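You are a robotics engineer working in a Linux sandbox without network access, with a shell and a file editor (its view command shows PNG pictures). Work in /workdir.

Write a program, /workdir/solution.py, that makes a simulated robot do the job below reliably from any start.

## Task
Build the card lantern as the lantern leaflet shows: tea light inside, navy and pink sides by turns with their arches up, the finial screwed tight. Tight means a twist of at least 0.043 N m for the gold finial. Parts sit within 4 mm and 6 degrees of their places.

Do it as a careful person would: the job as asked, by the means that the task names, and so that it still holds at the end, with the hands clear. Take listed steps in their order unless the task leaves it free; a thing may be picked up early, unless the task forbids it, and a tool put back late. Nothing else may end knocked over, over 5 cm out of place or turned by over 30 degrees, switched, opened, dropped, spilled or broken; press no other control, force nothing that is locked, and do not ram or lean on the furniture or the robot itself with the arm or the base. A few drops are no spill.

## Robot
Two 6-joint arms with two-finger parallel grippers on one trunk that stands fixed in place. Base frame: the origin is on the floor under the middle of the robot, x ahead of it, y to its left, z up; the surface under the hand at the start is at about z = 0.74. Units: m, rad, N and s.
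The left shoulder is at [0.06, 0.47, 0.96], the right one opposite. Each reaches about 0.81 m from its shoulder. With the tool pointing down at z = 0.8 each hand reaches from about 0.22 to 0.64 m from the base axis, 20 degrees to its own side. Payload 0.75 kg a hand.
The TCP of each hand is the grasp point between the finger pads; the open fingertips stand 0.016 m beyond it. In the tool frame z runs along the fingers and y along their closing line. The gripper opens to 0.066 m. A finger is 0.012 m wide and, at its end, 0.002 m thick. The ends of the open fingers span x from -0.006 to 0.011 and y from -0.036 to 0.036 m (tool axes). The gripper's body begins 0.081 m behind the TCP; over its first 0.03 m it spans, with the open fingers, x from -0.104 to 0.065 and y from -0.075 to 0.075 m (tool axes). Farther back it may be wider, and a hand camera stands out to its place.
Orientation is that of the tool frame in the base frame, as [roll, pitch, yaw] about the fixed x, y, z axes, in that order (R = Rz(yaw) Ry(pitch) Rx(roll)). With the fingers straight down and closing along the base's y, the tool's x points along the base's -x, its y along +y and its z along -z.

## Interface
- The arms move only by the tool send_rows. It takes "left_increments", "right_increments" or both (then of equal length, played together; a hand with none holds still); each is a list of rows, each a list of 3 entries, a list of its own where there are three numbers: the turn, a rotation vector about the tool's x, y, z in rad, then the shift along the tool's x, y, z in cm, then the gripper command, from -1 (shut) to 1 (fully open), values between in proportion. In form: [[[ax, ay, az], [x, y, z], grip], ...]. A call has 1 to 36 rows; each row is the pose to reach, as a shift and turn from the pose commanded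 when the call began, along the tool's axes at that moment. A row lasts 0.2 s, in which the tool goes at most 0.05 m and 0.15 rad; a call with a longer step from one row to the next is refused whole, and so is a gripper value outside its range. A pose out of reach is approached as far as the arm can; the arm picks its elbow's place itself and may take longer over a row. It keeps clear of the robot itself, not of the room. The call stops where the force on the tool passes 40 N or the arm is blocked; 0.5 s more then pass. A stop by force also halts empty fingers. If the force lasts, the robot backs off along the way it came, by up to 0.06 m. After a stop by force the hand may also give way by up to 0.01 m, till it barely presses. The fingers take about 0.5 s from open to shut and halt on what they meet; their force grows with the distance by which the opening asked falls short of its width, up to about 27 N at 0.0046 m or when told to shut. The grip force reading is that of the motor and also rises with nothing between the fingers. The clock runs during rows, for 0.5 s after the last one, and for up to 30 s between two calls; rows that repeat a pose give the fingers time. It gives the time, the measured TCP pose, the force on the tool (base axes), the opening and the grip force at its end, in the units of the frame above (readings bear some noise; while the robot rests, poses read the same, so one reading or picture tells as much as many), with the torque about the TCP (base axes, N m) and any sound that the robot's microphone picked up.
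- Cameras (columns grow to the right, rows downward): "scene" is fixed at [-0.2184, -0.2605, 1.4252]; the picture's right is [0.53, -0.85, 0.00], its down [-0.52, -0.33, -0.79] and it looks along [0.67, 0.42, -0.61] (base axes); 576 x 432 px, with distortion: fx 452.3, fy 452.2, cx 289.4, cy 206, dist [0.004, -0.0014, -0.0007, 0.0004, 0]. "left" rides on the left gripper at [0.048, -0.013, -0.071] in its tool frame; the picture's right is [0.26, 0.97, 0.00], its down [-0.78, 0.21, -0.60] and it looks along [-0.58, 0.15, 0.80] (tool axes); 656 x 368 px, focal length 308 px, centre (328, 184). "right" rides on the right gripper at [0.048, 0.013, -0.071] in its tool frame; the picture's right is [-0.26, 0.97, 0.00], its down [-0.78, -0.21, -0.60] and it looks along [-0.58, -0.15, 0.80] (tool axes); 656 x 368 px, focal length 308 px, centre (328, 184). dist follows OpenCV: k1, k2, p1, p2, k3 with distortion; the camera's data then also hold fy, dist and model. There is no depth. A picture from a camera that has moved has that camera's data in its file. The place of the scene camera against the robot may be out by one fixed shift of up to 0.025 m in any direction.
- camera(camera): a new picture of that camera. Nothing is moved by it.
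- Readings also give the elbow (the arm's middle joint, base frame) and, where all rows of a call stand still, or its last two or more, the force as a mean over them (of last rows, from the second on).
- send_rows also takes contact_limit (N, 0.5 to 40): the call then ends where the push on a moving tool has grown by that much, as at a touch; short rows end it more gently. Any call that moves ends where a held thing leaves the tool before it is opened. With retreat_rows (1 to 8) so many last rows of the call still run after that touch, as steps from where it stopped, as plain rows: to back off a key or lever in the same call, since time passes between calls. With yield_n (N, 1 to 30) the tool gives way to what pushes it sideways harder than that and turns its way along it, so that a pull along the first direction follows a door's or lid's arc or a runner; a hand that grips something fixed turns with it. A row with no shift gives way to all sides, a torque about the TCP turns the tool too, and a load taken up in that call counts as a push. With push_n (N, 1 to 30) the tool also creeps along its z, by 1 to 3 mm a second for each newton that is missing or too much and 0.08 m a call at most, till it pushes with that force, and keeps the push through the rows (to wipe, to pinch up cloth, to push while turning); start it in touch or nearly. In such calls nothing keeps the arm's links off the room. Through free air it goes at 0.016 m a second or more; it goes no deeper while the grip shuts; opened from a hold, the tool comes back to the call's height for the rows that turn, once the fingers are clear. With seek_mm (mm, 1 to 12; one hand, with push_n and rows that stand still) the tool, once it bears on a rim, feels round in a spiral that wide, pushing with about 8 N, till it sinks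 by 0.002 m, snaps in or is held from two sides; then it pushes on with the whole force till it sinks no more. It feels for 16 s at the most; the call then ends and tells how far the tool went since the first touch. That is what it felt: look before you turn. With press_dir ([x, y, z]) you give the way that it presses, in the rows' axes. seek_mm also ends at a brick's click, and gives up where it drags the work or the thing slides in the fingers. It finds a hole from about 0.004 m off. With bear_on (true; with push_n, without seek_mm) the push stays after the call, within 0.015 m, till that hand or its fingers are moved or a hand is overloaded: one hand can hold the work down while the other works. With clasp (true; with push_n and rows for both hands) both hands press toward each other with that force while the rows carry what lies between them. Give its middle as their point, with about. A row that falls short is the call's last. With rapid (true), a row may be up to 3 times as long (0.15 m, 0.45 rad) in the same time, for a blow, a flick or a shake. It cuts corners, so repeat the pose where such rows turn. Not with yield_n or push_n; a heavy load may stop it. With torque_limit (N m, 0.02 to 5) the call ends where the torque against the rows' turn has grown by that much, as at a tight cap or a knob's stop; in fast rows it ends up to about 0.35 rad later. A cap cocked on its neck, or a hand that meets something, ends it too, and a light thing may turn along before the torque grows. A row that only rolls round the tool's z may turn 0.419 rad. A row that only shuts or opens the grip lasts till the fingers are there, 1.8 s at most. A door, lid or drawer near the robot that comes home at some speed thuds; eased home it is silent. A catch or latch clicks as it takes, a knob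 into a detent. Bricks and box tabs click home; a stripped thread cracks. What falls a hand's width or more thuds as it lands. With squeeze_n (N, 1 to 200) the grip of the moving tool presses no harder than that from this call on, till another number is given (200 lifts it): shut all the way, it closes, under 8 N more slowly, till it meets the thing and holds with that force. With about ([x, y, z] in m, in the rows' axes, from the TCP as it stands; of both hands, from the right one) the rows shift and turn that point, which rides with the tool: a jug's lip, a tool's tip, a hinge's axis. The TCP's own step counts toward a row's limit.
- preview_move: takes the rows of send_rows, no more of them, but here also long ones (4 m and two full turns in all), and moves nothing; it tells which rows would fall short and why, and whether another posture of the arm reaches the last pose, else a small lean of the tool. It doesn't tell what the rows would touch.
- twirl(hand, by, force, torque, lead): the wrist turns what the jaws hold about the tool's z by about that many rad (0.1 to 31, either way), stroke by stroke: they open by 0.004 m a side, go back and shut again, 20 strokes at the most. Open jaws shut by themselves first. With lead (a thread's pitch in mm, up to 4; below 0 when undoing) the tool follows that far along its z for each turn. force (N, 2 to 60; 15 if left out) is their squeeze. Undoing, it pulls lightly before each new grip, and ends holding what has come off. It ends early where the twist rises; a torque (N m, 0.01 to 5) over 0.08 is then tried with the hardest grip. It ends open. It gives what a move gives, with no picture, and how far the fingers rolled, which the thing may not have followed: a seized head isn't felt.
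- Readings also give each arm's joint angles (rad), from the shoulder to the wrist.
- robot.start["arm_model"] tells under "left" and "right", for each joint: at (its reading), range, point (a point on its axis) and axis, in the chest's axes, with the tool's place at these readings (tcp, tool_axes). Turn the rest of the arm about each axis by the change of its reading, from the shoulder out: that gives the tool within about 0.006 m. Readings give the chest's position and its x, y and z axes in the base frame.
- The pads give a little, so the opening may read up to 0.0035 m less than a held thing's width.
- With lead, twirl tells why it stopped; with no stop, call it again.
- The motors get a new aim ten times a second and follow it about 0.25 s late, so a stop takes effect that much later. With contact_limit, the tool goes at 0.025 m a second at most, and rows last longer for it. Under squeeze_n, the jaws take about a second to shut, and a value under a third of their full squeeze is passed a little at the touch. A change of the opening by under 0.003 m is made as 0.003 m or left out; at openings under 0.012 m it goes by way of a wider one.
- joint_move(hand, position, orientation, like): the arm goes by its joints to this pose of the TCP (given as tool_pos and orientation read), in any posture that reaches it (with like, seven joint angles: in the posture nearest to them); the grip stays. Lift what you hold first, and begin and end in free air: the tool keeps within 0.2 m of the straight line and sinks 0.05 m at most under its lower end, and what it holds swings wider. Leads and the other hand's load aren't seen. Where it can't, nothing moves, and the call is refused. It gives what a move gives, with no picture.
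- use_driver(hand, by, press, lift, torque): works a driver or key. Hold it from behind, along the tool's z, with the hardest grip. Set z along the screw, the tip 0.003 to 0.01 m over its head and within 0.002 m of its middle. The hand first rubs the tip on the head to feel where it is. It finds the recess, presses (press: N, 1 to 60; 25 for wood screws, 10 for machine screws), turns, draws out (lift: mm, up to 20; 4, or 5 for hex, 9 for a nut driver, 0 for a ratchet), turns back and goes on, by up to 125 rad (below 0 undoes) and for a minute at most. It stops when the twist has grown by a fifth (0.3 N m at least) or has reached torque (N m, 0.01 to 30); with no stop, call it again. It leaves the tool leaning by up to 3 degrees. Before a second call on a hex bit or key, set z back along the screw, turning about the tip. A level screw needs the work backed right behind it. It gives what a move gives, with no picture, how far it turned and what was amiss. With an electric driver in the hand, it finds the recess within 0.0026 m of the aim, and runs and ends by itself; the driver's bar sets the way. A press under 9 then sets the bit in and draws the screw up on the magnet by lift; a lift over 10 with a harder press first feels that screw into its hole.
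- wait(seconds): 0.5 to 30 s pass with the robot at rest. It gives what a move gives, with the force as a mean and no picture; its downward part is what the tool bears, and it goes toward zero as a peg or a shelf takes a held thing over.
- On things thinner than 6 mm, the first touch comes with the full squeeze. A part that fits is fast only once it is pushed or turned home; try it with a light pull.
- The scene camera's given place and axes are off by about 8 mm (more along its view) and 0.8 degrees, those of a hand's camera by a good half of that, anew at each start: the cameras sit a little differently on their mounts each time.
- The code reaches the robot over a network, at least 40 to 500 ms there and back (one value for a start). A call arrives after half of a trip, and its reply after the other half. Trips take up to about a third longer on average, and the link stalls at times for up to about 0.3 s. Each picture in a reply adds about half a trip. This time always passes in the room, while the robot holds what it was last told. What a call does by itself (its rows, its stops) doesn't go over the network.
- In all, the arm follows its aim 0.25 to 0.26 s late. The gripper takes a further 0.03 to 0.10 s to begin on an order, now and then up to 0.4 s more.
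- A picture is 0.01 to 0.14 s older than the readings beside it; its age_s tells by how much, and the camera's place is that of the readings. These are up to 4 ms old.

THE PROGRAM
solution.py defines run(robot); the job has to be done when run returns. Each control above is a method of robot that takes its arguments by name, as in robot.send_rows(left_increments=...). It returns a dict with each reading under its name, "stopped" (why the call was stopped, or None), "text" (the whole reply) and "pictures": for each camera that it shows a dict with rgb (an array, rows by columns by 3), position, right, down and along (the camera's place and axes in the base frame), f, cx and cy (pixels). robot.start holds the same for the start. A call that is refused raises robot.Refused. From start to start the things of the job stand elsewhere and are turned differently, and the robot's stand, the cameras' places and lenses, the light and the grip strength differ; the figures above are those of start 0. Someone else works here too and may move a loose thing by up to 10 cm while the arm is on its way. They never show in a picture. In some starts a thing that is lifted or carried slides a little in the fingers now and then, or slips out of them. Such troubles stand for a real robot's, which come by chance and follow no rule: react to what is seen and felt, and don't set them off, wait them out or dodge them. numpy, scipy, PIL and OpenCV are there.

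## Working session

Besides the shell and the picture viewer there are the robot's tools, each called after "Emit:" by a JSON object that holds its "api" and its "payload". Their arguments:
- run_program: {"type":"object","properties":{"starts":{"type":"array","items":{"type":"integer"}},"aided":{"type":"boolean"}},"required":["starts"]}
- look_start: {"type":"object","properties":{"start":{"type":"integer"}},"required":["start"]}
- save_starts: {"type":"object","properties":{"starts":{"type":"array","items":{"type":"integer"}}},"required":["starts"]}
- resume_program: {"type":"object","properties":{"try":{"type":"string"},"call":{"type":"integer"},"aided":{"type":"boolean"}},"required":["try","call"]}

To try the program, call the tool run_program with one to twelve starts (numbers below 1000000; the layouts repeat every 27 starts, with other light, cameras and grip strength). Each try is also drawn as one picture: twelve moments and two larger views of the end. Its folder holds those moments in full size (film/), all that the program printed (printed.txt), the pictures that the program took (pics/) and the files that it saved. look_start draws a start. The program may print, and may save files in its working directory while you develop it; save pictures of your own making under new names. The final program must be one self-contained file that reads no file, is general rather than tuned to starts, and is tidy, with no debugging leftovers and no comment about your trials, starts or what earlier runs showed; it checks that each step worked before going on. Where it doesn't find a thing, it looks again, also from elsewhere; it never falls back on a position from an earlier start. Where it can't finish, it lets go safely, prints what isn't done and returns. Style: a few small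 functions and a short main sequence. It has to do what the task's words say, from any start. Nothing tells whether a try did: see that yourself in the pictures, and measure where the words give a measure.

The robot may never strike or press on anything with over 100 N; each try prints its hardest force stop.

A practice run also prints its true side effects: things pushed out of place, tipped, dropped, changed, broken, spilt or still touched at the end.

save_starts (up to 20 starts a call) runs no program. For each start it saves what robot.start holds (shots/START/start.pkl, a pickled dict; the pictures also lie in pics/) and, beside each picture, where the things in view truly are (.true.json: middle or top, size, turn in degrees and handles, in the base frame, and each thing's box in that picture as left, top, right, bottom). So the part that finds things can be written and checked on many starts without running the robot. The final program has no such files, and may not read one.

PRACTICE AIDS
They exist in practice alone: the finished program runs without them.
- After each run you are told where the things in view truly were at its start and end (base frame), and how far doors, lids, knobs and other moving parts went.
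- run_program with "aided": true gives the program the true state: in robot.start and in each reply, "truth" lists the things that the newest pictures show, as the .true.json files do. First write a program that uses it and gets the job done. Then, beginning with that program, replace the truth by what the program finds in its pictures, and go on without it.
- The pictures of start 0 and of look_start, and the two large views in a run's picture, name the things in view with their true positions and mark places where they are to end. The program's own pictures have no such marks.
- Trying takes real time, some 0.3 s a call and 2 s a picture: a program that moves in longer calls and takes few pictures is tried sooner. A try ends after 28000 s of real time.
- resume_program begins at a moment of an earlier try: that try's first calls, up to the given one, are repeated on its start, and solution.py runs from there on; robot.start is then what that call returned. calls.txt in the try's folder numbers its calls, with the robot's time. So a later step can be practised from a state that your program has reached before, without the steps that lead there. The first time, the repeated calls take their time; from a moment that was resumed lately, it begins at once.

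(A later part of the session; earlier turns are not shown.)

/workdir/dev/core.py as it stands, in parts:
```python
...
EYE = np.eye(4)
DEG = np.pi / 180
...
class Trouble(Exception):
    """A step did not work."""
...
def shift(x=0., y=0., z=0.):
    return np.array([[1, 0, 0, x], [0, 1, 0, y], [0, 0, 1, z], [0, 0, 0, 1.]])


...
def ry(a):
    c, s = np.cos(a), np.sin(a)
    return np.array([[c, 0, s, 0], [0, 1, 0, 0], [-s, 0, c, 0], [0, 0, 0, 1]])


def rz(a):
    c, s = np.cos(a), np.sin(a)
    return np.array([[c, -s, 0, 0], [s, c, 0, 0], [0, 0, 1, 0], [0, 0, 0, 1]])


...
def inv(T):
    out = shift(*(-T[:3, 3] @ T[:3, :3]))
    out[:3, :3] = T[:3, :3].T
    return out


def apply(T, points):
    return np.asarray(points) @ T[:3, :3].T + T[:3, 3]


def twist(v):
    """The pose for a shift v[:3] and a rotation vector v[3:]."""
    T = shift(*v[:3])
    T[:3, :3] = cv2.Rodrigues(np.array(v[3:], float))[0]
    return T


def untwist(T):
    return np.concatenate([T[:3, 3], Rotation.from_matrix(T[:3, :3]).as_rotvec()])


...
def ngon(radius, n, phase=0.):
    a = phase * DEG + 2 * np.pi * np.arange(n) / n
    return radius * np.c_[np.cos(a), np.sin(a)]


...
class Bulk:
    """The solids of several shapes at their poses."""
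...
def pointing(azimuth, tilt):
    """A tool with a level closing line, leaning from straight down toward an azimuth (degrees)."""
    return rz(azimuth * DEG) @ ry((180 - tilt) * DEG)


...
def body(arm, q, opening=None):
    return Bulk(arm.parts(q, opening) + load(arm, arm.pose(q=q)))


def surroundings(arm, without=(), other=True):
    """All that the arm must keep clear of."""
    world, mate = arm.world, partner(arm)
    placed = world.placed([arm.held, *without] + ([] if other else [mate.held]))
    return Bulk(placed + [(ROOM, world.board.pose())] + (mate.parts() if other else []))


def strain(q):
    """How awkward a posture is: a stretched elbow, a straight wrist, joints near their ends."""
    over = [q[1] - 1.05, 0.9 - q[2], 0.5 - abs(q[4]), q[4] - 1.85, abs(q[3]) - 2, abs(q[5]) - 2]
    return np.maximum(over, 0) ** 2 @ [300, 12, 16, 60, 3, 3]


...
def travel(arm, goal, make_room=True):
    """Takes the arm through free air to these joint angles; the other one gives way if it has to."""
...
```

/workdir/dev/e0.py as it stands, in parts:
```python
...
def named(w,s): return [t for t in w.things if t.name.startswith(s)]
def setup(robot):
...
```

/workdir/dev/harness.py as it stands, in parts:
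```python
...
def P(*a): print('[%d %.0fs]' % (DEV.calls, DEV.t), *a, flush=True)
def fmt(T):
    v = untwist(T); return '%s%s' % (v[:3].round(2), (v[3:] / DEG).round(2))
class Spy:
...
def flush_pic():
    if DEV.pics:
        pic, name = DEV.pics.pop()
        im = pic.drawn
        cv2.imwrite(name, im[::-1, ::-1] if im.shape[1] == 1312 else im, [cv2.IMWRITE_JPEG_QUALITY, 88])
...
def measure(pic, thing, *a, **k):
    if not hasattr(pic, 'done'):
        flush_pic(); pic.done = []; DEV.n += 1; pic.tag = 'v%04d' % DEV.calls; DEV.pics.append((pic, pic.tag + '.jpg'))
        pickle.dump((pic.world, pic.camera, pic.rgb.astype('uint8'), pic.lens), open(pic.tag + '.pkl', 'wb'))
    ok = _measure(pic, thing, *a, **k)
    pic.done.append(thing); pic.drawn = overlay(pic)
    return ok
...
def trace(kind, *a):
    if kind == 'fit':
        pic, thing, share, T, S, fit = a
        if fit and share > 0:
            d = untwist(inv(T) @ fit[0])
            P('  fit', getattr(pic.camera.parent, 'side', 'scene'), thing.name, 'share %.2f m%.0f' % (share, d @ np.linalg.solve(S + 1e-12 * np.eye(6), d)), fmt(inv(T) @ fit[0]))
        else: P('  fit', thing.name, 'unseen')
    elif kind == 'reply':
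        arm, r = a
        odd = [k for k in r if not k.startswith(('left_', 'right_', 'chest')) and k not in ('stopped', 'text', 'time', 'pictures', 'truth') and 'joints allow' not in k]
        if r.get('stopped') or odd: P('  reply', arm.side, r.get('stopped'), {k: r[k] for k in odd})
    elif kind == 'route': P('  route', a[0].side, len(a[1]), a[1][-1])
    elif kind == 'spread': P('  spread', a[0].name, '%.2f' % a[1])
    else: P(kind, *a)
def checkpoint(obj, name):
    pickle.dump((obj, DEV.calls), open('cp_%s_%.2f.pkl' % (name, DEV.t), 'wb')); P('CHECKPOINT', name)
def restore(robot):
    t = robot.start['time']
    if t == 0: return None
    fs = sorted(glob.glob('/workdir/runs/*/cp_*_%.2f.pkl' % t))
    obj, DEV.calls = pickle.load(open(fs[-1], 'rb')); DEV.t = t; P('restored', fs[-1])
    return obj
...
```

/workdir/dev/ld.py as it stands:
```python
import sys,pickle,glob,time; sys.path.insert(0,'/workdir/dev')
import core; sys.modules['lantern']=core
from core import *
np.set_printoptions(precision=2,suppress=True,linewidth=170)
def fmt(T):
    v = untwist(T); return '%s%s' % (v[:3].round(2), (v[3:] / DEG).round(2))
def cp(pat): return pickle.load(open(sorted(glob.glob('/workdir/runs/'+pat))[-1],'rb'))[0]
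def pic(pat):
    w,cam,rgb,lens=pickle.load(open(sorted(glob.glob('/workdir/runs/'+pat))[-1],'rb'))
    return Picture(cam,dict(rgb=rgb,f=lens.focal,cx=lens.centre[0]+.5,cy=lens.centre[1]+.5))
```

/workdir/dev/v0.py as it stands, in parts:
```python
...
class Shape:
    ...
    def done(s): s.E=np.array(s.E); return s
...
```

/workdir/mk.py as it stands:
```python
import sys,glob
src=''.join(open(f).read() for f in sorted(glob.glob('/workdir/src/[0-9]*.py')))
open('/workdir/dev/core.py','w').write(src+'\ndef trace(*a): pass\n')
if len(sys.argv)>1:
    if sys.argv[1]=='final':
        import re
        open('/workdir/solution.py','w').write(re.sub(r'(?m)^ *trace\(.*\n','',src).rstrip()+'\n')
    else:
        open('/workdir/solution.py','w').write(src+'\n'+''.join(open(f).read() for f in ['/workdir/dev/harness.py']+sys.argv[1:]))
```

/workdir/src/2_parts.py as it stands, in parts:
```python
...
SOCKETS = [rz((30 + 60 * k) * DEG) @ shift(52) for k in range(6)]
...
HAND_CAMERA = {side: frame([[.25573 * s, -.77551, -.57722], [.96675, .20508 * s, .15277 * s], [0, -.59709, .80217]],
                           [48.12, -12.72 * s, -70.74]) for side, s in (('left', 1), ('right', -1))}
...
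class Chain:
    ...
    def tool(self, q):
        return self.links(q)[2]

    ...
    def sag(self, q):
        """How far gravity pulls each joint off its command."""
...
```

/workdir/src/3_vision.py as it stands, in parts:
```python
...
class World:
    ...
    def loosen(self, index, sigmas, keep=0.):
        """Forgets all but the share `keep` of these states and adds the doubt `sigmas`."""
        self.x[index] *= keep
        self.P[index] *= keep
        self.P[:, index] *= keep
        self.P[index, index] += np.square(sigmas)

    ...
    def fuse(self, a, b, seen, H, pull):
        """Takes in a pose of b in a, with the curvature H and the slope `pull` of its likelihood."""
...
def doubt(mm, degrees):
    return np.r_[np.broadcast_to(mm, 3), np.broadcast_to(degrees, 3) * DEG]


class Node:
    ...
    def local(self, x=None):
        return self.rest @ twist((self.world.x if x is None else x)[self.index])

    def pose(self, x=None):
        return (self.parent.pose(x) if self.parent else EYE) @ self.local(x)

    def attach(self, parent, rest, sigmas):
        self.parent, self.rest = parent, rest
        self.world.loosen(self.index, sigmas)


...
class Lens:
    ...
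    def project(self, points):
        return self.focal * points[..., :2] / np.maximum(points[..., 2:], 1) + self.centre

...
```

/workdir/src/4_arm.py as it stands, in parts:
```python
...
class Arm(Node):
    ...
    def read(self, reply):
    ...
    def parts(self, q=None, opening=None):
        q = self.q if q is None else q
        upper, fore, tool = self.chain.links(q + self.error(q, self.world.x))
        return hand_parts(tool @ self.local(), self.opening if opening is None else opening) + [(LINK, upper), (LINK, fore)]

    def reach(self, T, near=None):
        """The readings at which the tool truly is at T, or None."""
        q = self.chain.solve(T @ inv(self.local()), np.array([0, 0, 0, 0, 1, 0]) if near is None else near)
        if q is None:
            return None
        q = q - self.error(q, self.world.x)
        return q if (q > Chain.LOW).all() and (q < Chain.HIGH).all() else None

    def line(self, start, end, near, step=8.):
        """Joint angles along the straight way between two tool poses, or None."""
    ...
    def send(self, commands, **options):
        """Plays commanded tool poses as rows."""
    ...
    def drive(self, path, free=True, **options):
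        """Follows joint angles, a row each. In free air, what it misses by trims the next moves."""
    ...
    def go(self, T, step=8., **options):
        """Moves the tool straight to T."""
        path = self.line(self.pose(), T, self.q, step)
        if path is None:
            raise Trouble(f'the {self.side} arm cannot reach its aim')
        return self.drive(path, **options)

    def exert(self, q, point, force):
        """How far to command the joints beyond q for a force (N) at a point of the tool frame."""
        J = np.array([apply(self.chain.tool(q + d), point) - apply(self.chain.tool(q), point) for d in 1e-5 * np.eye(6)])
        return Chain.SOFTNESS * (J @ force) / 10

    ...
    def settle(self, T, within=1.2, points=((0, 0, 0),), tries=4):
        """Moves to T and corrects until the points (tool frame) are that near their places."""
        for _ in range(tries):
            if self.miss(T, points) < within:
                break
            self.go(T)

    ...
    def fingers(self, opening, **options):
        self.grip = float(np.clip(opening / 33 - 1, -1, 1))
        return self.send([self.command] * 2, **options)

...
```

```bash
cd /workdir; cat > src/6_hands.py <<'E'

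# -------------------------------------------------------------------- handling

class Handling:
    """How a kind of part is taken: its grasps with their costs, its symmetry and the fingers' widths."""

    def __init__(self, grasps, folds, width, opening, lift):
        self.grasps, self.width, self.opening, self.lift = grasps, width, opening, lift
        self.turns = [rz(2 * np.pi * k / folds) for k in range(folds)]


def pinch(point, azimuth, tilt):
    """The tool pose that has the middle of the pads at a point."""
    return shift(*point) @ pointing(azimuth, tilt) @ shift(z=-6)


def look(arm, *things):
    """Measures the board, the plinth and these things in one picture; tells whether all of these were seen."""
    picture, world = arm.picture(), arm.world
    seen = {thing: picture.measure(thing) for thing in dict.fromkeys([world.board, world.plinth, *things])}
    return all(seen[thing] for thing in things)


def jolted(thing, mm, degrees):
    """Allows for a loose thing's having slid."""
    thing.world.loosen(thing.index, doubt([mm, mm, 0], [0, 0, degrees]), 1)


def awkwardness(arm, room, T, opening, lift):
    """The cost of coming to a tool pose along the fingers and leaving it upward; infinite if it cannot be done."""
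    q = arm.reach(T)
    ways = q is not None and [arm.line(T, end, q, 20) for end in (T @ shift(z=-40), shift(z=lift) @ T)]
    if not ways or not all(ways):
        return np.inf
    postures = [q, *ways[0], ways[1][-1]]
    gap = min(room.gap(Bulk(arm.parts(p, opening))) for p in postures)
    return max(strain(p) for p in postures) + max(8 - gap, 0) ** 2 / 12 if gap > 1.5 else np.inf


def options(arm, thing, T, way, among=None):
    """For each grasp that works with the thing at T: its cost and the best turn of the thing."""
    room, found = surroundings(arm, [thing], False), {}
    for k in range(len(way.grasps)) if among is None else among:
        costs = [awkwardness(arm, room, T @ turn @ way.grasps[k][0], way.opening, way.lift) for turn in way.turns]
        if min(costs) < 12:
            found[k] = min(costs), way.turns[np.argmin(costs)]
    return found


def choose(arms, things, goal, way):
    """The best arm, thing and grasp for a goal on the plinth, and that goal turned to suit."""
    plans = []
    for arm in arms:
        there = options(arm, things[0], arm.world.plinth.pose() @ goal, way)
        for thing in things:
            for k, (cost, turn) in options(arm, thing, thing.pose(), way, there).items():
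                plans.append((cost + there[k][0] + way.grasps[k][1], arm, thing,
                              turn @ way.grasps[k][0], goal @ there[k][1] @ inv(turn)))
    if not plans:
        raise Trouble(f'no way to take the {things[0].name}')
    trace('plan', min(plans, key=lambda p: p[0]))
    return min(plans, key=lambda p: p[0])[1:]


def grab(arm, thing, G, width):
    """Shuts the fingers, which turns the thing flat between them, and checks the hold."""
    arm.fingers(0)
    trace('grab', thing.name, arm.opening)
    if not width - 4.5 < arm.opening < width + 2:
        raise Trouble(f'the {thing.name} is not between the fingers')
    error = untwist(inv(arm.pose()) @ thing.pose() @ G) * [1, 0, 1, 0, 1, 0]
    arm.pads.attach(arm, EYE, doubt([1.5, 0.3, 1.5], [1, 2, 1]))
    thing.attach(arm.pads, twist(error) @ inv(G), doubt(0.05, 0.05))
    arm.held = thing


def pick(arm, thing, G, way):
    arm.fingers(way.opening)
    travel(arm, arm.reach(thing.pose() @ G @ shift(z=-40)))
    if not look(arm, thing):
        raise Trouble(f'the {thing.name} is not where it was')
    arm.go(thing.pose() @ G, 5)
    arm.settle(thing.pose() @ G, 1.5)
    grab(arm, thing, G, way.width)
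    arm.go(shift(z=way.lift) @ arm.pose(), 3, free=False)
    jolted(arm.world.board, 0.4, 0.07)


def inspect(arm, slip=1.):
    """Measures anew how the thing lies in the fingers."""
    for doubted in (slip, 3):
        arm.world.loosen(arm.pads.index, doubted * doubt([0.7, 0.1, 0.7], [0.3, 1.5, 0.3]), 1)
        if look(arm, arm.held):
            return
    raise Trouble(f'the {arm.held.name} is not seen in the fingers')


def guide(arm, steps, point=(0, 0, 0)):
    """Leads the held thing through (pose, force) steps; the force acts at a point of it."""
    hold, q, path = arm.hold(), arm.q, []
    for T, force in steps:
        q = arm.reach(T @ inv(hold), q)
        if q is None:
            raise Trouble(f'the {arm.side} arm cannot reach its aim')
        path.append(q + arm.exert(q, apply(hold, point), force))
    return arm.drive(path, False)


def carry(arm, T, step=5., **options):
    return arm.go(T @ inv(arm.hold()), step, **options)


def release(arm, opening, goal, sigmas):
    """Relaxes, lets go of a thing that sits at its goal and draws back along the fingers."""
    world, thing = arm.world, arm.held
    world.fuse(world.plinth, thing, goal, np.diag((sigmas + doubt([0.3, 0.3, 1], 0.5)) ** -2), np.zeros(6))
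    arm.send([arm.chain.tool(arm.q - arm.chain.sag(arm.q))] * 2)
    thing.attach(world.plinth, goal, sigmas)
    arm.held = None
    arm.fingers(opening)
    arm.go(arm.pose() @ shift(z=-40), 5)
E
cat > src/7_steps.py <<'E'

# ------------------------------------------------------------------- the steps

DOWN = np.array([0, 0, -1.])
BY_THE_SIDES = Handling([(pinch((0, 0, 14), 0, tilt), 0.02 * tilt) for tilt in (20, 30, 40)], 18, 37, 60, 40)
BY_THE_SHAFT = Handling([(pinch((-1.5, 0, height), azimuth, tilt), 0.08 * height + 0.01 * abs(tilt - 42))
                         for azimuth, height, tilt in product((90, 270), (38, 46, 58), (28, 35, 42, 50, 58, 66))],
                        3, 14, 26, 32)


def stray(thing, T, F=EYE):
    """How far a thing is from the pose T, in mm and degrees along the axes F of that pose."""
    return untwist(inv(T @ F) @ thing.pose() @ F) / doubt(1, 1)


def feed(arm, T, force=2.):
    """Lowers the held thing to T in short stretches, so that it never presses hard."""
    height = stray(arm.held, T)[2]
    while height > -2:
        guide(arm, [(T @ shift(z=max(height - d, -1)), force * DOWN) for d in range(1, 6)])
        before, height = height, stray(arm.held, T)[2]
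        trace(' feed', stray(arm.held, T))
        if height > before - 1 or height < 1:
            break
    return height


def set_tea_light(arm, goal):
    world, thing = arm.world, arm.held
    travel(arm, arm.reach(world.plinth.pose() @ goal @ shift(z=25) @ inv(arm.hold()) @ shift(z=-20)))
    inspect(arm)
    T = world.plinth.pose() @ goal
    carry(arm, T @ shift(z=9))
    trace(' hover', stray(thing, T))
    guide(arm, [(T @ shift(z=h), 0 * DOWN) for h in (7, 5.5)]
          + [(T @ shift(*xy, 4), DOWN) for xy in np.r_[ngon(1.3, 8), [[0, 0]]]])
    trace(' stir', stray(thing, T))
    feed(arm, T, 1.)
    jolted(world.plinth, 1.5, 1)
    release(arm, 60, goal, doubt([0.7, 0.7, 2], [3, 3, 0.1]))
    look(arm, thing)
    trace(' free', stray(thing, world.plinth.pose() @ goal))


def set_post(arm, goal):
    """Dips the leaning post's low corner into the socket, pushes it into the socket's corner and stands it up."""
    world, post = arm.world, arm.held
    F = max((rz(a * DEG) for a in (60, 180, 300)), key=lambda R: abs((arm.hold() @ R)[1, 0]))

    def at(u, v, h, lean=11.):
        return world.plinth.pose() @ goal @ F @ shift(u, v, h) @ ry(lean * DEG) @ inv(F)

    def where():
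        trace(' at', stray(post, at(0, 0, 0, 0), F))
        return stray(post, at(0, 0, 0, 0), F)

    for _ in range(4):
        travel(arm, arm.reach(at(-4.5, 0, 26) @ inv(arm.hold()) @ shift(z=-25)))
        inspect(arm)
        carry(arm, at(-4.5, 0, 21), 4)
        ahead = (at(0, 0, 0, 0) @ F)[:3, 0]
        guide(arm, [(at(-4.5, 0, h), f * DOWN) for h, f in ((19, 0), (17, 0), (15.5, 0), (14.5, 0), (14, 0.6), (14, 1.5))]
              + [(at(u, 0, 13.5), 1.5 * DOWN) for u in (-3, -1.5, 0)])
        for push in (0.8, 1.5, 2.3):
            u, v, h = where()[:3]
            if u > 0.5 or h < 11:
                break
            guide(arm, [(at(0, v, 13), 1.5 * DOWN + push * ahead) for v in (0, 1, 1, 0, -1, -1, 0)])
        u = where()[0]
        guide(arm, [(at(u, 0, 13 - 4 * f, 11 * (1 - f)), 2.5 * DOWN + (1 - f) * ahead) for f in np.linspace(0, 1, 10)])
        jolted(world.plinth, 3, 2.5)
        if where()[2] < 10.5 and feed(arm, world.board.pose() @ goal) < 3:
            release(arm, 26, goal, doubt([0.2, 0.2, 0.3], [1.5, 1.5, 2]))
            look(arm, post)
            trace(' free', stray(post, world.plinth.pose() @ goal), fmt(world.plinth.local()))
            return
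        arm.go(shift(z=22) @ arm.pose(), 3, free=False)
    raise Trouble('a post does not go into its socket')
E
python - <<'E'
s=open('dev/harness.py').read()
s=s.replace("    elif kind == 'spread'","""    elif kind == 'plan':
        c, arm, thing, G, goal = a[0]; z = (thing.pose() @ G)[:3, 2]; z2 = (goal @ G)[:3, 2]
        P('PLAN %.1f' % c, arm.side, thing.name, 'G', G[:3, 3], 'az %.0f -> %.0f tilt %.0f' % (np.arctan2(z[1], z[0]) / DEG, np.arctan2(z2[1], z2[0]) / DEG, np.arccos(-z[2]) / DEG))
    elif kind == 'spread'""")
s=s.replace("""        else: P('  fit', thing.name, 'unseen')
""","").replace("    elif kind == 'route': P('  route', a[0].side, len(a[1]), a[1][-1])\n","    elif kind == 'route': pass\n")
s=s.replace("P('  fit', getattr(pic.camera.parent, 'side', 'scene'), thing.name, 'share %.2f m%.0f' %","P('  fit', getattr(pic.camera.parent, 'side', 'scene')[0], thing.name, '%.2f m%.0f' %")
open('dev/harness.py','w').write(s)
E
cat > dev/e3.py <<'E'
def run(robot):
    robot=Spy(robot); w=restore(robot)
    try:
        if w is None: w=setup(robot); checkpoint(w,'setup')
        L,R=w.arms; L.robot=R.robot=robot
        tea=named(w,'tea')[0]
        if tea.parent is w.board:
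            arm,thing,G,goal=choose(w.arms,[tea],shift(z=13),BY_THE_SIDES)
            pick(arm,thing,G,BY_THE_SIDES); set_tea_light(arm,goal); checkpoint(w,'tea')
        for k in(5,4,0,3,1,2)[sum(p.parent is w.plinth for p in named(w,'post')):]:
            arm,post,G,goal=choose([L],[p for p in named(w,'post') if p.parent is w.board],SOCKETS[k]@shift(z=4),BY_THE_SHAFT)
            pick(arm,post,G,BY_THE_SHAFT); set_post(arm,goal)
            checkpoint(w,'post%d'%k)
    finally: flush_pic()
E
python mk.py dev/e0.py dev/e3.py
```

```text
(no output)
```

Emit:
{"api": "run_program", "payload": {"starts": [0], "aided": true}}

```text
start 0: the program crashed; ended at 64 s after 20 calls; force stops 0; side effects: none; picture: runs/023_start0/film.png
truly, at the start (base frame, m): grooved post middle [0.518, 0.171, 0.81], turned -60.0 degrees; grooved post middle [0.518, 0.223, 0.81], turned -60.0 degrees; grooved post middle [0.518, 0.275, 0.81], turned -60.0 degrees; grooved post middle [0.576, 0.171, 0.81], turned -60.0 degrees; grooved post middle [0.576, 0.223, 0.81], turned -60.0 degrees; grooved post middle [0.576, 0.275, 0.81], turned -60.0 degrees; navy star side middle [0.514, -0.12, 0.8], turned -90.0 degrees; pink flower side middle [0.514, -0.196, 0.8], turned -90.0 degrees; navy star side middle [0.514, -0.272, 0.8], turned -90.0 degrees; pink flower side middle [0.58, -0.12, 0.8], turned -90.0 degrees; navy star side middle [0.58, -0.196, 0.8], turned -90.0 degrees; pink flower side middle [0.58, -0.272, 0.8], turned -90.0 degrees; battery tea light middle [0.365, 0.052, 0.768], turned -90.0 degrees; crown ring middle [0.385, 0.215, 0.762], turned -90.0 degrees; lantern roof middle [0.347, -0.183, 0.78], turned 177.0 degrees; gold finial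 middle [0.394, -0.042, 0.761], turned 132.0 degrees
truly, at the end (base frame, m): grooved post middle [0.518, 0.171, 0.81], turned -60.0 degrees; grooved post middle [0.518, 0.223, 0.81], turned -60.0 degrees; grooved post middle [0.518, 0.275, 0.81], turned -60.0 degrees; grooved post middle [0.576, 0.171, 0.81], turned -60.0 degrees; grooved post middle [0.576, 0.223, 0.81], turned -60.0 degrees; grooved post middle [0.576, 0.275, 0.81], turned -60.0 degrees; navy star side middle [0.514, -0.12, 0.8], turned -90.0 degrees; pink flower side middle [0.514, -0.196, 0.8], turned -90.0 degrees; navy star side middle [0.514, -0.272, 0.8], turned -90.0 degrees; pink flower side middle [0.58, -0.12, 0.8], turned -90.0 degrees; navy star side middle [0.58, -0.196, 0.8], turned -90.0 degrees; pink flower side middle [0.58, -0.272, 0.8], turned -90.0 degrees; battery tea light middle [0.365, 0.052, 0.768], turned -90.0 degrees; crown ring middle [0.385, 0.215, 0.762], turned -90.0 degrees; lantern roof middle [0.347, -0.183, 0.78], turned 177.0 degrees; gold finial middle [0.394, -0.042, 0.761], turned 132.0 degrees
[6 16s]   fit l board 0.72 m2 [-7.57 10.24 -3.09][-0.68  2.49  2.22]
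[6 16s]   fit l plinth 0.97 m1 [-0.97 -0.02  1.59][-0.3   0.09 -0.18]
[8 20s]   fit l board 0.75 m4 [9.43 1.81 1.  ][ 0.1  -0.61  0.05]
[8 20s]   fit l plinth 0.95 m1 [ 0.59 -0.07 -0.83][ 0.14 -0.23  0.1 ]
[10 26s]   fit l board 0.93 m1 [-0.64 -0.37 -0.85][-0.01  0.08 -0.04]
[10 26s]   fit l plinth 0.97 m1 [-0.62 -0.3   0.56][-0.08  0.01 -0.09]
[12 34s]   fit l board 0.67 m0 [-1.07  0.24 -0.25][-0.09  0.21 -0.06]
[12 34s]   fit l plinth 0.92 m0 [ 0.95 -0.22 -0.42][ 0.05 -0.05  0.08]
[13 40s] off [-0.97 -0.   -0.34  2.66  0.    0.54] [0.26 0.53 0.43 0.12 0.2  0.55] mount [-4.95  2.06  3.68 -0.64 -0.42 -0.15] [1.11 1.26 1.22 0.13 0.31 0.39]
[15 45s]   fit r board 0.86 m1 [ 2.47 -4.8  -5.18][ 0.86  1.17 -2.36]
[15 45s]   fit r plinth 0.97 m0 [-3.39 -2.15  2.82][-0.24 -0.07 -0.2 ]
[17 49s]   fit r board 0.91 m0 [1.08 1.29 0.21][ 0.1   0.01 -0.09]
[17 49s]   fit r plinth 0.94 m0 [0.05 0.23 0.07][-0.04  0.05 -0.03]
[19 55s]   fit r board 0.72 m0 [ 0.18 -0.12  0.02][ 0.01  0.   -0.02]
[19 55s]   fit r plinth 0.97 m0 [ 0.19  0.13 -0.46][0.09 0.04 0.01]
[20 64s] off [ 0.51  0.2  -0.39 -1.26  0.04 -1.73] [0.18 0.6  0.66 0.14 0.49 0.59] mount [ 1.33  0.05 -0.17 -0.04  0.04 -0.13] [1.05 1.92 1.76 0.14 0.3  0.39]
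[20 64s] CHECKPOINT setup
Traceback (most recent call last):
  File "solution.py", line 1148, in run
    arm,thing,G,goal=choose(w.arms,[tea],shift(z=13),BY_THE_SIDES)
                     ~~~~~~^^^^^^^^^^^^^^^^^^^^^^^^^^^^^^^^^^^^^^^
  File "solution.py", line 907, in choose
    raise Trouble(f'no way to take the {things[0].name}')
lantern.Trouble: no way to take the tea
```

```bash
cd /workdir; grep -v 'fit . board' runs/023_start0/printed.txt | head -110
```

```text
[6 16s]   fit l plinth 0.97 m1 [-0.97 -0.02  1.59][-0.3   0.09 -0.18]
[8 20s]   fit l plinth 0.95 m1 [ 0.59 -0.07 -0.83][ 0.14 -0.23  0.1 ]
[10 26s]   fit l plinth 0.97 m1 [-0.62 -0.3   0.56][-0.08  0.01 -0.09]
[12 34s]   fit l plinth 0.92 m0 [ 0.95 -0.22 -0.42][ 0.05 -0.05  0.08]
[13 40s] off [-0.97 -0.   -0.34  2.66  0.    0.54] [0.26 0.53 0.43 0.12 0.2  0.55] mount [-4.95  2.06  3.68 -0.64 -0.42 -0.15] [1.11 1.26 1.22 0.13 0.31 0.39]
[15 45s]   fit r plinth 0.97 m0 [-3.39 -2.15  2.82][-0.24 -0.07 -0.2 ]
[17 49s]   fit r plinth 0.94 m0 [0.05 0.23 0.07][-0.04  0.05 -0.03]
[19 55s]   fit r plinth 0.97 m0 [ 0.19  0.13 -0.46][0.09 0.04 0.01]
[20 64s] off [ 0.51  0.2  -0.39 -1.26  0.04 -1.73] [0.18 0.6  0.66 0.14 0.49 0.59] mount [ 1.33  0.05 -0.17 -0.04  0.04 -0.13] [1.05 1.92 1.76 0.14 0.3  0.39]
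[20 64s] CHECKPOINT setup
Traceback (most recent call last):
  File "solution.py", line 1148, in run
    arm,thing,G,goal=choose(w.arms,[tea],shift(z=13),BY_THE_SIDES)
                     ~~~~~~^^^^^^^^^^^^^^^^^^^^^^^^^^^^^^^^^^^^^^^
  File "solution.py", line 907, in choose
    raise Trouble(f'no way to take the {things[0].name}')
lantern.Trouble: no way to take the tea
```

```bash
cd /workdir; cat > dev/crop.py <<'E'
from ld import *
def crop(p,T,pts,scale=6,half=40,curves=()):
    back=inv(p.camera.pose())@T
    c=p.lens.project(apply(back,np.array(pts,float))); x0,y0=(c-half).round().astype(int)
    im=cv2.getRectSubPix(p.rgb.astype('uint8')[:,:,::-1].copy(),(2*half,2*half),(x0+half-.5,y0+half-.5))
    im=cv2.resize(im,None,fx=scale,fy=scale,interpolation=cv2.INTER_CUBIC)
    for cv,col in curves:
        for u in p.lens.project(apply(back,cv)):
            cv2.circle(im,tuple(((u-[x0,y0]+.5)*scale-.5).round().astype(int).tolist()),1,col,-1)
    return im[::-1,::-1]
E
cat > dev/t5.py <<'E'
from crop import *
ims=[]
for n in (12,17):
    p=pic('023*/v%04d.pkl'%n); w=p.world; p.measure(w.board); p.measure(w.plinth)
    ims.append(crop(p,w.plinth.pose(),[0,0,18],8,40,[(np.c_[ngon(19.6,24),np.full(24,z)],c) for z,c in((18,(0,0,255)),(15,(0,255,0)),(12,(255,0,0)))]))
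cv2.imwrite('a.png',np.hstack(ims))
E
cd dev; python t5.py
```

```text
(no output)
```

View /workdir/dev/a.png

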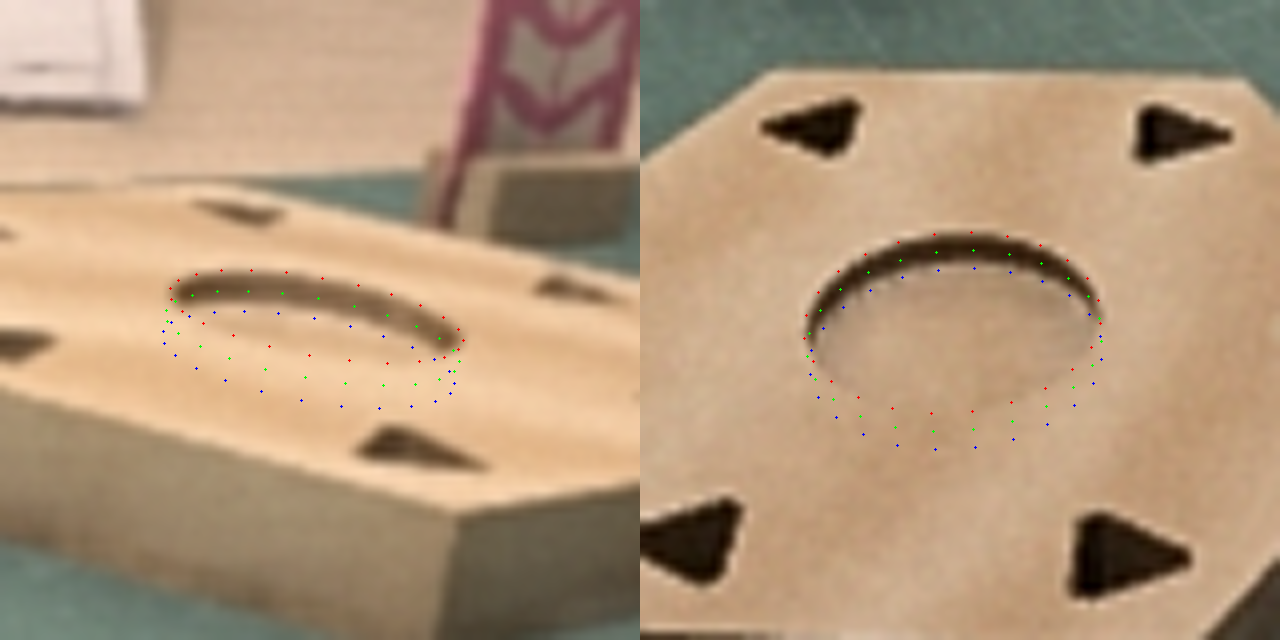

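```bash
cd /workdir; sed -i 's/(pinch((0, 0, 14), 0, tilt), 0.02 \* tilt)/(pinch((0, 0, 15.5), 0, tilt) @ shift(z=-5), 0.02 * tilt)/' src/7_steps.py; python mk.py dev/e0.py dev/e3.py
cat > dev/lg.sh <<'E'
#!/bin/bash
d=$(ls -d /workdir/runs/* | tail -1); grep -v "${2:-fit . board}" $d/printed.txt | sed 's/  */ /g' | head -${1:-100}
E
chmod +x dev/lg.sh
```

```text
(no output)
```

Emit:
{"api": "resume_program", "payload": {"try": "023_start0", "call": 20}}

```text
start 0: the program ran to its end; ended at 346 s after 122 calls; force stops 0; side effects: none; picture: runs/024_start0/film.png
truly, at the start (base frame, m): grooved post middle [0.518, 0.171, 0.81], turned -60.0 degrees; grooved post middle [0.518, 0.223, 0.81], turned -60.0 degrees; grooved post middle [0.518, 0.275, 0.81], turned -60.0 degrees; grooved post middle [0.576, 0.171, 0.81], turned -60.0 degrees; grooved post middle [0.576, 0.223, 0.81], turned -60.0 degrees; grooved post middle [0.576, 0.275, 0.81], turned -60.0 degrees; navy star side middle [0.514, -0.12, 0.8], turned -90.0 degrees; pink flower side middle [0.514, -0.196, 0.8], turned -90.0 degrees; navy star side middle [0.514, -0.272, 0.8], turned -90.0 degrees; pink flower side middle [0.58, -0.12, 0.8], turned -90.0 degrees; navy star side middle [0.58, -0.196, 0.8], turned -90.0 degrees; pink flower side middle [0.58, -0.272, 0.8], turned -90.0 degrees; battery tea light middle [0.365, 0.052, 0.768], turned -90.0 degrees; crown ring middle [0.385, 0.215, 0.762], turned -90.0 degrees; lantern roof middle [0.347, -0.183, 0.78], turned 177.0 degrees; gold finial middle [0.394, -0.042, 0.761], turned 132.0 degrees
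truly, at the end (base frame, m): grooved post middle [0.55, -0.014, 0.814], turned -151.0 degrees; grooved post middle [0.46, -0.012, 0.814], turned -150.0 degrees; grooved post middle [0.504, -0.038, 0.814], turned -91.0 degrees; grooved post middle [0.506, 0.065, 0.814], turned -150.0 degrees; grooved post middle [0.458, 0.038, 0.814], turned 30.0 degrees; grooved post middle [0.55, 0.04, 0.814], turned -91.0 degrees; navy star side middle [0.514, -0.12, 0.8], turned -90.0 degrees; pink flower side middle [0.514, -0.196, 0.8], turned -90.0 degrees; navy star side middle [0.514, -0.272, 0.8], turned -90.0 degrees; pink flower side middle [0.58, -0.12, 0.8], turned -90.0 degrees; navy star side middle [0.58, -0.196, 0.8], turned -90.0 degrees; pink flower side middle [0.58, -0.272, 0.8], turned -90.0 degrees; battery tea light middle [0.505, 0.012, 0.781], turned -131.0 degrees; crown ring middle [0.385, 0.215, 0.762], turned -90.0 degrees; lantern roof middle [0.347, -0.183, 0.78], turned 177.0 degrees; gold finial middle [0.394, -0.042, 0.761], turned 132.0 degrees
79 -0.72 13.42 -0.11 10.79 -0.07]
[101 259s]  at [1.21 3.03 4.1  0.6  0.36 0.12]
[102 261s]  feed [ 1.95 -1.1  -0.02 -0.25 -0.07 -0.09]
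[106 265s]   fit l plinth 0.90 m1 [ 0.47 -0.13  0.27][-0.02 -0.03 -0.68]
[106 265s]   fit l post1 0.76 m1 [-0.04  0.06 -0.01][0.04 0.02 1.55]
[106 265s]  free [-0.04  0.06 -0.01  0.04  0.02  1.55] [1.88 1.03 0.02][-0.    0.   -1.44]
[106 265s] CHECKPOINT post3
[106 265s] PLAN 3.2 left post3 G [ 3.73  0.42 42.91] az 30 -> -60 tilt 35
[109 275s]   fit l board 0.81 m0 [-0.05  0.49 -0.19][ 0.04  0.02 -0.03]
[109 275s]   fit l post3 0.78 m0 [-0.12 -0.03 -0.12][ 0.09 -0.27  0.27]
[111 278s] grab post3 13.2
[114 288s]   fit l plinth 0.89 m1 [-0.13  0.09  0.14][-0.05 -0.07 -0.03]
[114 288s]   fit l post3 0.75 m0 [0.23 0.07 0.41][ 0.05 -0.15 -0.31]
[116 293s]  at [-4.64 -1.12 13.79 -0.1  11.37 -0.29]
[117 295s]  at [ 0.48  1.02 13.45  0.07 10.97 -0.09]
[118 297s]  at [ 1.9   2.11 10.04  0.3  10.69 -0.08]
[118 297s]  at [ 1.9   2.11 10.04  0.3  10.69 -0.08]
[119 299s]  at [ 1.87  2.76  4.02  0.36  0.32 -0.04]
[120 301s]  feed [ 2.88 -2.85  0.08 -0.32 -0.06  0.2 ]
[124 306s]   fit l plinth 0.85 m1 [ 0.04  0.12 -0.  ][-0.01  0.05 -0.38]
[124 306s]   fit l post3 0.78 m1 [-0.11  0.08 -0.04][ 0.32 -0.41  1.65]
[124 306s]  free [-0.09  0.07 -0.03  0.32 -0.41  1.65] [2.2  2.9  0.02][-0.    0.   -1.14]
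[124 306s] CHECKPOINT post1
[124 306s] PLAN 3.0 left post4 G [-1.5  -4.01 42.46] az -90 -> -0 tilt 42
[127 313s]   fit l board 0.81 m0 [ 0.01 -0.26 -0.17][-0.01 -0.    0.03]
[127 313s]   fit l plinth 0.42 m1 [-0.69  0.26 -0.26][ 0.06  0.02 -0.02]
[127 313s]   fit l post4 0.73 m0 [-0.07  0.01 -0.15][ 0.08 -0.   -0.32]
[129 317s] grab post4 13.2
[133 331s]   fit l board 0.64 m0 [ 0.31 -0.35  0.08][ 0.01 -0.02 -0.04]
[133 331s]   fit l plinth 0.86 m2 [-0.36  0.26  0.12][0.01 0.08 0.14]
[133 331s]   fit l post4 0.81 m1 [0.37 0.83 0.03][ 0.55 -0.77 -0.2 ]
[135 335s]  at [-1.8   1.24 13.01  0.06 11.02 -0.26]
[136 337s]  at [ 1.2   0.08  9.47 -0.01 10.7  -0.02]
[136 337s]  at [ 1.2   0.08  9.47 -0.01 10.7  -0.02]
[137 340s]  at [ 2.83  0.72  3.77  0.5  -0.03  0.37]
[138 342s]  feed [-2.94  2.91 -0.21 -0.18  0.09  0.31]
[142 346s]   fit l board 0.83 m0 [-0.   -0.13 -0.05][ 0.02 -0.   -0.01]
[142 346s]   fit l plinth 0.83 m2 [-0.76 -0.04  0.11][ 0.01  0.06 -0.47]
[142 346s]   fit l post4 0.83 m1 [ 0.1   0.02 -0.09][-0.39 -0.09  1.27]
[142 346s]  free [ 0.1   0.01 -0.09 -0.39 -0.09  1.26] [2.12 2.94 0.02][ 0.    0.   -0.78]
[142 346s] CHECKPOINT post2
```

```bash
cd /workdir; dev/lg.sh 90
```

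```text
[20 64s] restored /workdir/runs/023_start0/cp_setup_63.60.pkl
[20 64s] PLAN 1.8 left tea G [-3.76 0. 25.84] az -0 -> -40 tilt 20
[23 72s] fit l plinth 0.95 m1 [-0.13 -0.07 0.3 ][-0.08 -0.02 -0.01]
[23 72s] fit l tea 0.78 m1 [ 0.45 0.34 -0.24][-0.03 -0.05 0.08]
[25 76s] grab tea 35.4
[28 85s] fit l plinth 0.90 m1 [-0.04 0.35 -0.57][0.07 0. 0.07]
[28 85s] fit l tea 0.73 m2 [0.48 0.39 0.6 ][-0.38 1.38 -0.01]
[29 88s] hover [-0.32 -0.38 8.72 0.17 0.23 0.14]
[30 91s] stir [-0.06 0.12 3.12 0.17 -0.32 -0.33]
[31 92s] feed [ 1.43 -0.35 0.55 -0.31 -0.33 -0.06]
[35 97s] fit l plinth 0.92 m1 [-0.35 -0.24 0.2 ][-0.02 0.04 -0.13]
[35 97s] fit l tea 0.86 m1 [ 0.26 0.42 -0.06][ 0. -0.37 -0. ]
[35 97s] free [ 0.25 0.42 -0.06 0. -0.37 0. ]
[35 97s] CHECKPOINT tea
[35 97s] PLAN 3.1 left post0 G [ 4.23 0.71 42.46] az 30 -> -60 tilt 42
[38 104s] fit l post0 0.79 m0 [-0.04 0.07 0.03][ 0.07 -0.12 -0.05]
[40 108s] grab post0 13.2
[43 118s] fit l plinth 0.98 m0 [-0.39 0.19 -0.19][ 0.03 0.01 -0.05]
[43 118s] fit l post0 0.77 m0 [ 0.12 -0.1 -0.21][ 0.02 -0.43 0.07]
[45 123s] at [-4. -1.28 13.51 0.04 10.93 -0.49]
[46 125s] at [-1.64 -0.09 13.25 -0.01 10.93 -0.05]
[47 127s] at [ 3.86 2.46 10.38 0.36 10.67 0.01]
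[47 127s] at [ 3.86 2.46 10.38 0.36 10.67 0.01]
[48 129s] at [ 3.63 3.85 0.19 0.87 0.08 -0.29]
[49 131s] feed [ 2.01 -3.42 -0.05 -0.4 -0.23 0.05]
[53 135s] fit l plinth 0.96 m1 [-0.26 0.59 0.3 ][-0.03 -0.03 -0.42]
[53 135s] fit l post0 0.73 m0 [-0.07 0.03 -0.05][ 0.17 -0.25 -0.14]
[53 135s] free [-0.04 0.04 -0.03 0.16 -0.25 -0.12] [2.72 1.72 0.01][-0. 0. 0.47]
[53 135s] CHECKPOINT post5
[53 135s] PLAN 4.3 left post2 G [ 3.19 -0.11 43.3 ] az -30 -> -60 tilt 28
[56 148s] fit l plinth 0.35 m1 [ 0.09 0.39 -0.13][-0. -0.04 -0.12]
[56 148s] fit l post2 0.84 m1 [-0.11 0.17 -0.33][0.15 0.35 0.34]
[58 152s] grab post2 13.2
[61 162s] fit l plinth 0.97 m1 [0.05 0.4 0.22][ 0.06 -0.04 -0.06]
[61 162s] fit l post2 0.80 m0 [-0.22 0.5 -0.04][ 0.37 -0.01 -0.32]
[63 167s] at [ 0.12 0.63 12.97 0.21 10.97 -0.09]
[64 169s] at [ 2.1 -0.69 9.71 -0.2 10.74 0.03]
[64 169s] at [ 2.1 -0.69 9.71 -0.2 10.74 0.03]
[65 172s] at [ 3.98 -3.33 0.54 -0.83 -0.07 -0.21]
[66 173s] feed [-1.75 0.26 -0.37 0.39 0.21 0.23]
[70 178s] fit l plinth 0.95 m2 [-0.13 0.39 -0.34][-0.07 -0.03 0.55]
[70 178s] fit l post2 0.80 m1 [-0.07 -0.11 -0.15][-0.02 -0.11 -0.39]
[70 178s] free [-0.04 -0.11 -0.11 0. -0.12 -0.41] [ 1.18 -0.48 0.01][-0. 0. 0.47]
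[70 178s] CHECKPOINT post4
[70 178s] PLAN 3.5 left post5 G [ 5.16 -1.25 41.18] az -30 -> -60 tilt 58
[74 194s] fit l post5 0.89 m0 [0.13 0. 0.02][-0. 0.06 -0.09]
[77 198s] grab post5 13.2
[80 211s] fit l plinth 0.95 m1 [-0.17 0.16 0.25][ 0.01 -0.06 -0.02]
[80 211s] fit l post5 0.84 m1 [-0.6 -0.07 0.98][-0.7 0.35 0.03]
[82 215s] at [-2.88 -1.49 13.32 -0.12 11.04 0.06]
[83 217s] at [ 0.38 -1.32 9.94 -0.4 10.73 -0.14]
[83 217s] at [ 0.38 -1.32 9.94 -0.4 10.73 -0.14]
[84 220s] at [ 2.14 -3.28 0.57 -0.87 -0.24 -0.31]
[85 222s] feed [-1.71 0.24 -0.37 0.14 0.21 -0.02]
[89 226s] fit l plinth 0.93 m2 [ 0.94 -0.48 0.11][0.02 0.04 0.15]
[89 226s] fit l post5 0.88 m0 [ 0.01 0. -0.01][ 0.01 0.06 -0.03]
[89 226s] free [ 0.01 0.01 -0.01 0.01 0.06 -0.03] [ 2.17 -1.41 0.01][-0. 0. 0.16]
[89 226s] CHECKPOINT post0
[89 226s] PLAN 3.2 left post1 G [ 3.19 0.11 43.3 ] az 30 -> -60 tilt 28
[92 238s] fit l post1 0.82 m0 [-0.02 -0.02 -0.03][ 0.12 -0.12 0.14]
[94 242s] grab post1 13.2
[97 250s] fit l plinth 0.86 m1 [-0.62 0.18 0.06][0. 0.04 0.03]
[97 250s] fit l post1 0.76 m1 [-0.4 -0.5 1.05][-0.41 -0.09 -0.32]
[99 255s] at [-3.48 -1.26 13.64 -0.03 11.05 -0.19]
[100 257s] at [ 0.79 -0.72 13.42 -0.11 10.79 -0.07]
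[100 257s] at [ 0.79 -0.72 13.42 -0.11 10.79 -0.07]
[101 259s] at [1.21 3.03 4.1 0.6 0.36 0.12]
[102 261s] feed [ 1.95 -1.1 -0.02 -0.25 -0.07 -0.09]
[106 265s] fit l plinth 0.90 m1 [ 0.47 -0.13 0.27][-0.02 -0.03 -0.68]
[106 265s] fit l post1 0.76 m1 [-0.04 0.06 -0.01][0.04 0.02 1.55]
[106 265s] free [-0.04 0.06 -0.01 0.04 0.02 1.55] [1.88 1.03 0.02][-0. 0. -1.44]
[106 265s] CHECKPOINT post3
[106 265s] PLAN 3.2 left post3 G [ 3.73 0.42 42.91] az 30 -> -60 tilt 35
[109 275s] fit l post3 0.78 m0 [-0.12 -0.03 -0.12][ 0.09 -0.27 0.27]
[111 278s] grab post3 13.2
[114 288s] fit l plinth 0.89 m1 [-0.13 0.09 0.14][-0.05 -0.07 -0.03]
[114 288s] fit l post3 0.75 m0 [0.23 0.07 0.41][ 0.05 -0.15 -0.31]
[116 293s] at [-4.64 -1.12 13.79 -0.1 11.37 -0.29]
[117 295s] at [ 0.48 1.02 13.45 0.07 10.97 -0.09]
[118 297s] at [ 1.9 2.11 10.04 0.3 10.69 -0.08]
[118 297s] at [ 1.9 2.11 10.04 0.3 10.69 -0.08]
[119 299s] at [ 1.87 2.76 4.02 0.36 0.32 -0.04]
[120 301s] feed [ 2.88 -2.85 0.08 -0.32 -0.06 0.2 ]
[124 306s] fit l plinth 0.85 m1 [ 0.04 0.12 -0. ][-0.01 0.05 -0.38]
[124 306s] fit l post3 0.78 m1 [-0.11 0.08 -0.04][ 0.32 -0.41 1.65]
[124 306s] free [-0.09 0.07 -0.03 0.32 -0.41 1.65] [2.2 2.9 0.02][-0. 0. -1.14]
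[124 306s] CHECKPOINT post1
[124 306s] PLAN 3.0 left post4 G [-1.5 -4.01 42.46] az -90 -> -0 tilt 42
[127 313s] fit l plinth 0.42 m1 [-0.69 0.26 -0.26][ 0.06 0.02 -0.02]
[127 313s] fit l post4 0.73 m0 [-0.07 0.01 -0.15][ 0.08 -0. -0.32]
```

```bash
cd /workdir
cat > dev/e4.py <<'E'
def peek(arm,focus,az,tilt,d,*things):
    for far in (0,20,40,80):
        T=shift(*focus)@pointing(az,tilt)@shift(*-apply(HAND_CAMERA[arm.side],[0,0,d+far])); q=arm.reach(T)
        if q is not None and surroundings(arm,other=False).gap(body(arm,q))>12:
            travel(arm,q); look(arm,*things); P('PEEK',far); return
    P('cannot',focus,az,tilt)
def run(robot):
    robot=Spy(robot); w=restore(robot)
    try:
        L,R=w.arms; L.robot=R.robot=robot; B=w.board.pose()
        L.fingers(66); R.fingers(66); posts=named(w,'post'); cards=named(w,'card')
        peek(L,apply(B,[-45,26,125]),-50,0,110,*posts)
        peek(L,apply(B,[-45,26,125]),-20,25,100,*posts)
        peek(L,apply(B,[-117,205,12]),-40,20,170,*named(w,'ring'))
        peek(L,apply(B,[-117,205,12]),-10,0,170,*named(w,'ring'))
        peek(R,apply(B,[13,-206,30]),10,10,170,*cards)
        peek(R,apply(B,[13,-206,30]),60,15,170,*cards)
        peek(R,apply(B,[13,-282,30]),90,25,130,*cards)
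        peek(R,named(w,'finial')[0].pose()[:3,3],30,20,130,*named(w,'finial'))
        peek(R,named(w,'roof')[0].pose()[:3,3]+[0,0,45],50,25,130,*named(w,'roof'))
    finally: flush_pic()
E
python mk.py dev/e0.py dev/e4.py
```

```text
(no output)
```

Emit:
{"api": "resume_program", "payload": {"try": "024_start0", "call": 142}}

```text
start 0: the program crashed; ended at 346 s after 0 calls; force stops 0; side effects: none; picture: runs/025_start0/film.png
truly, at the start (base frame, m): grooved post middle [0.518, 0.171, 0.81], turned -60.0 degrees; grooved post middle [0.518, 0.223, 0.81], turned -60.0 degrees; grooved post middle [0.518, 0.275, 0.81], turned -60.0 degrees; grooved post middle [0.576, 0.171, 0.81], turned -60.0 degrees; grooved post middle [0.576, 0.223, 0.81], turned -60.0 degrees; grooved post middle [0.576, 0.275, 0.81], turned -60.0 degrees; navy star side middle [0.514, -0.12, 0.8], turned -90.0 degrees; pink flower side middle [0.514, -0.196, 0.8], turned -90.0 degrees; navy star side middle [0.514, -0.272, 0.8], turned -90.0 degrees; pink flower side middle [0.58, -0.12, 0.8], turned -90.0 degrees; navy star side middle [0.58, -0.196, 0.8], turned -90.0 degrees; pink flower side middle [0.58, -0.272, 0.8], turned -90.0 degrees; battery tea light middle [0.365, 0.052, 0.768], turned -90.0 degrees; crown ring middle [0.385, 0.215, 0.762], turned -90.0 degrees; lantern roof middle [0.347, -0.183, 0.78], turned 177.0 degrees; gold finial middle [0.394, -0.042, 0.761], turned 132.0 degrees
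truly, at the end (base frame, m): grooved post middle [0.55, -0.014, 0.814], turned -152.0 degrees; grooved post middle [0.46, -0.012, 0.814], turned -150.0 degrees; grooved post middle [0.503, -0.038, 0.814], turned -92.0 degrees; grooved post middle [0.507, 0.065, 0.814], turned -151.0 degrees; grooved post middle [0.52, 0.05, 0.775], turned -123.0 degrees; grooved post middle [0.55, 0.039, 0.814], turned -92.0 degrees; navy star side middle [0.514, -0.12, 0.8], turned -90.0 degrees; pink flower side middle [0.514, -0.196, 0.8], turned -90.0 degrees; navy star side middle [0.514, -0.272, 0.8], turned -90.0 degrees; pink flower side middle [0.58, -0.12, 0.8], turned -90.0 degrees; navy star side middle [0.58, -0.196, 0.8], turned -90.0 degrees; pink flower side middle [0.58, -0.272, 0.8], turned -90.0 degrees; battery tea light middle [0.505, 0.013, 0.781], turned -131.0 degrees; crown ring middle [0.385, 0.215, 0.762], turned -90.0 degrees; lantern roof middle [0.347, -0.183, 0.78], turned 177.0 degrees; gold finial middle [0.394, -0.042, 0.761], turned 132.0 degrees
Traceback (most recent call last):
  File "solution.py", line 1148, in run
    robot=Spy(robot); w=restore(robot)
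                        ~~~~~~~^^^^^^^
  File "solution.py", line 1108, in restore
    obj, DEV.calls = pickle.load(open(fs[-1], 'rb')); DEV.t = t; P('restored', fs[-1])
                                      ~~^^^^
IndexError: list index out of range
```

```bash
cd /workdir; ls runs/024_start0/cp*; for n in 19 20 21 22 23 24 25 30 60 100 141 142; do echo "$(sed -n ${n}p runs/024_start0/calls.txt) | $(sed -n ${n}p runs/025_start0/calls.txt)"; done; wc -l runs/024_start0/calls.txt
```

```text
runs/024_start0/cp_post0_226.20.pkl
runs/024_start0/cp_post1_305.50.pkl
runs/024_start0/cp_post2_346.10.pkl
runs/024_start0/cp_post3_265.30.pkl
runs/024_start0/cp_post4_177.70.pkl
runs/024_start0/cp_post5_135.40.pkl
runs/024_start0/cp_tea_96.80.pkl
19 55.4 s camera | 19 55.4 s camera
20 63.6 s send_rows | 20 63.6 s send_rows
21 65.9 s send_rows | 21 65.9 s send_rows
22 72.0 s send_rows | 22 72.0 s send_rows
23 72.0 s camera | 23 72.0 s camera
24 74.7 s send_rows | 24 74.7 s send_rows
25 76.3 s send_rows | 25 76.3 s send_rows
30 90.6 s send_rows | 30 90.6 s send_rows
60 162.2 s send_rows | 60 162.2 s send_rows
100 256.8 s send_rows | 100 256.8 s send_rows
141 346.1 s send_rows | 141 346.1 s send_rows
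142 346.2 s camera | 142 346.2 s camera
142 runs/024_start0/calls.txt
```

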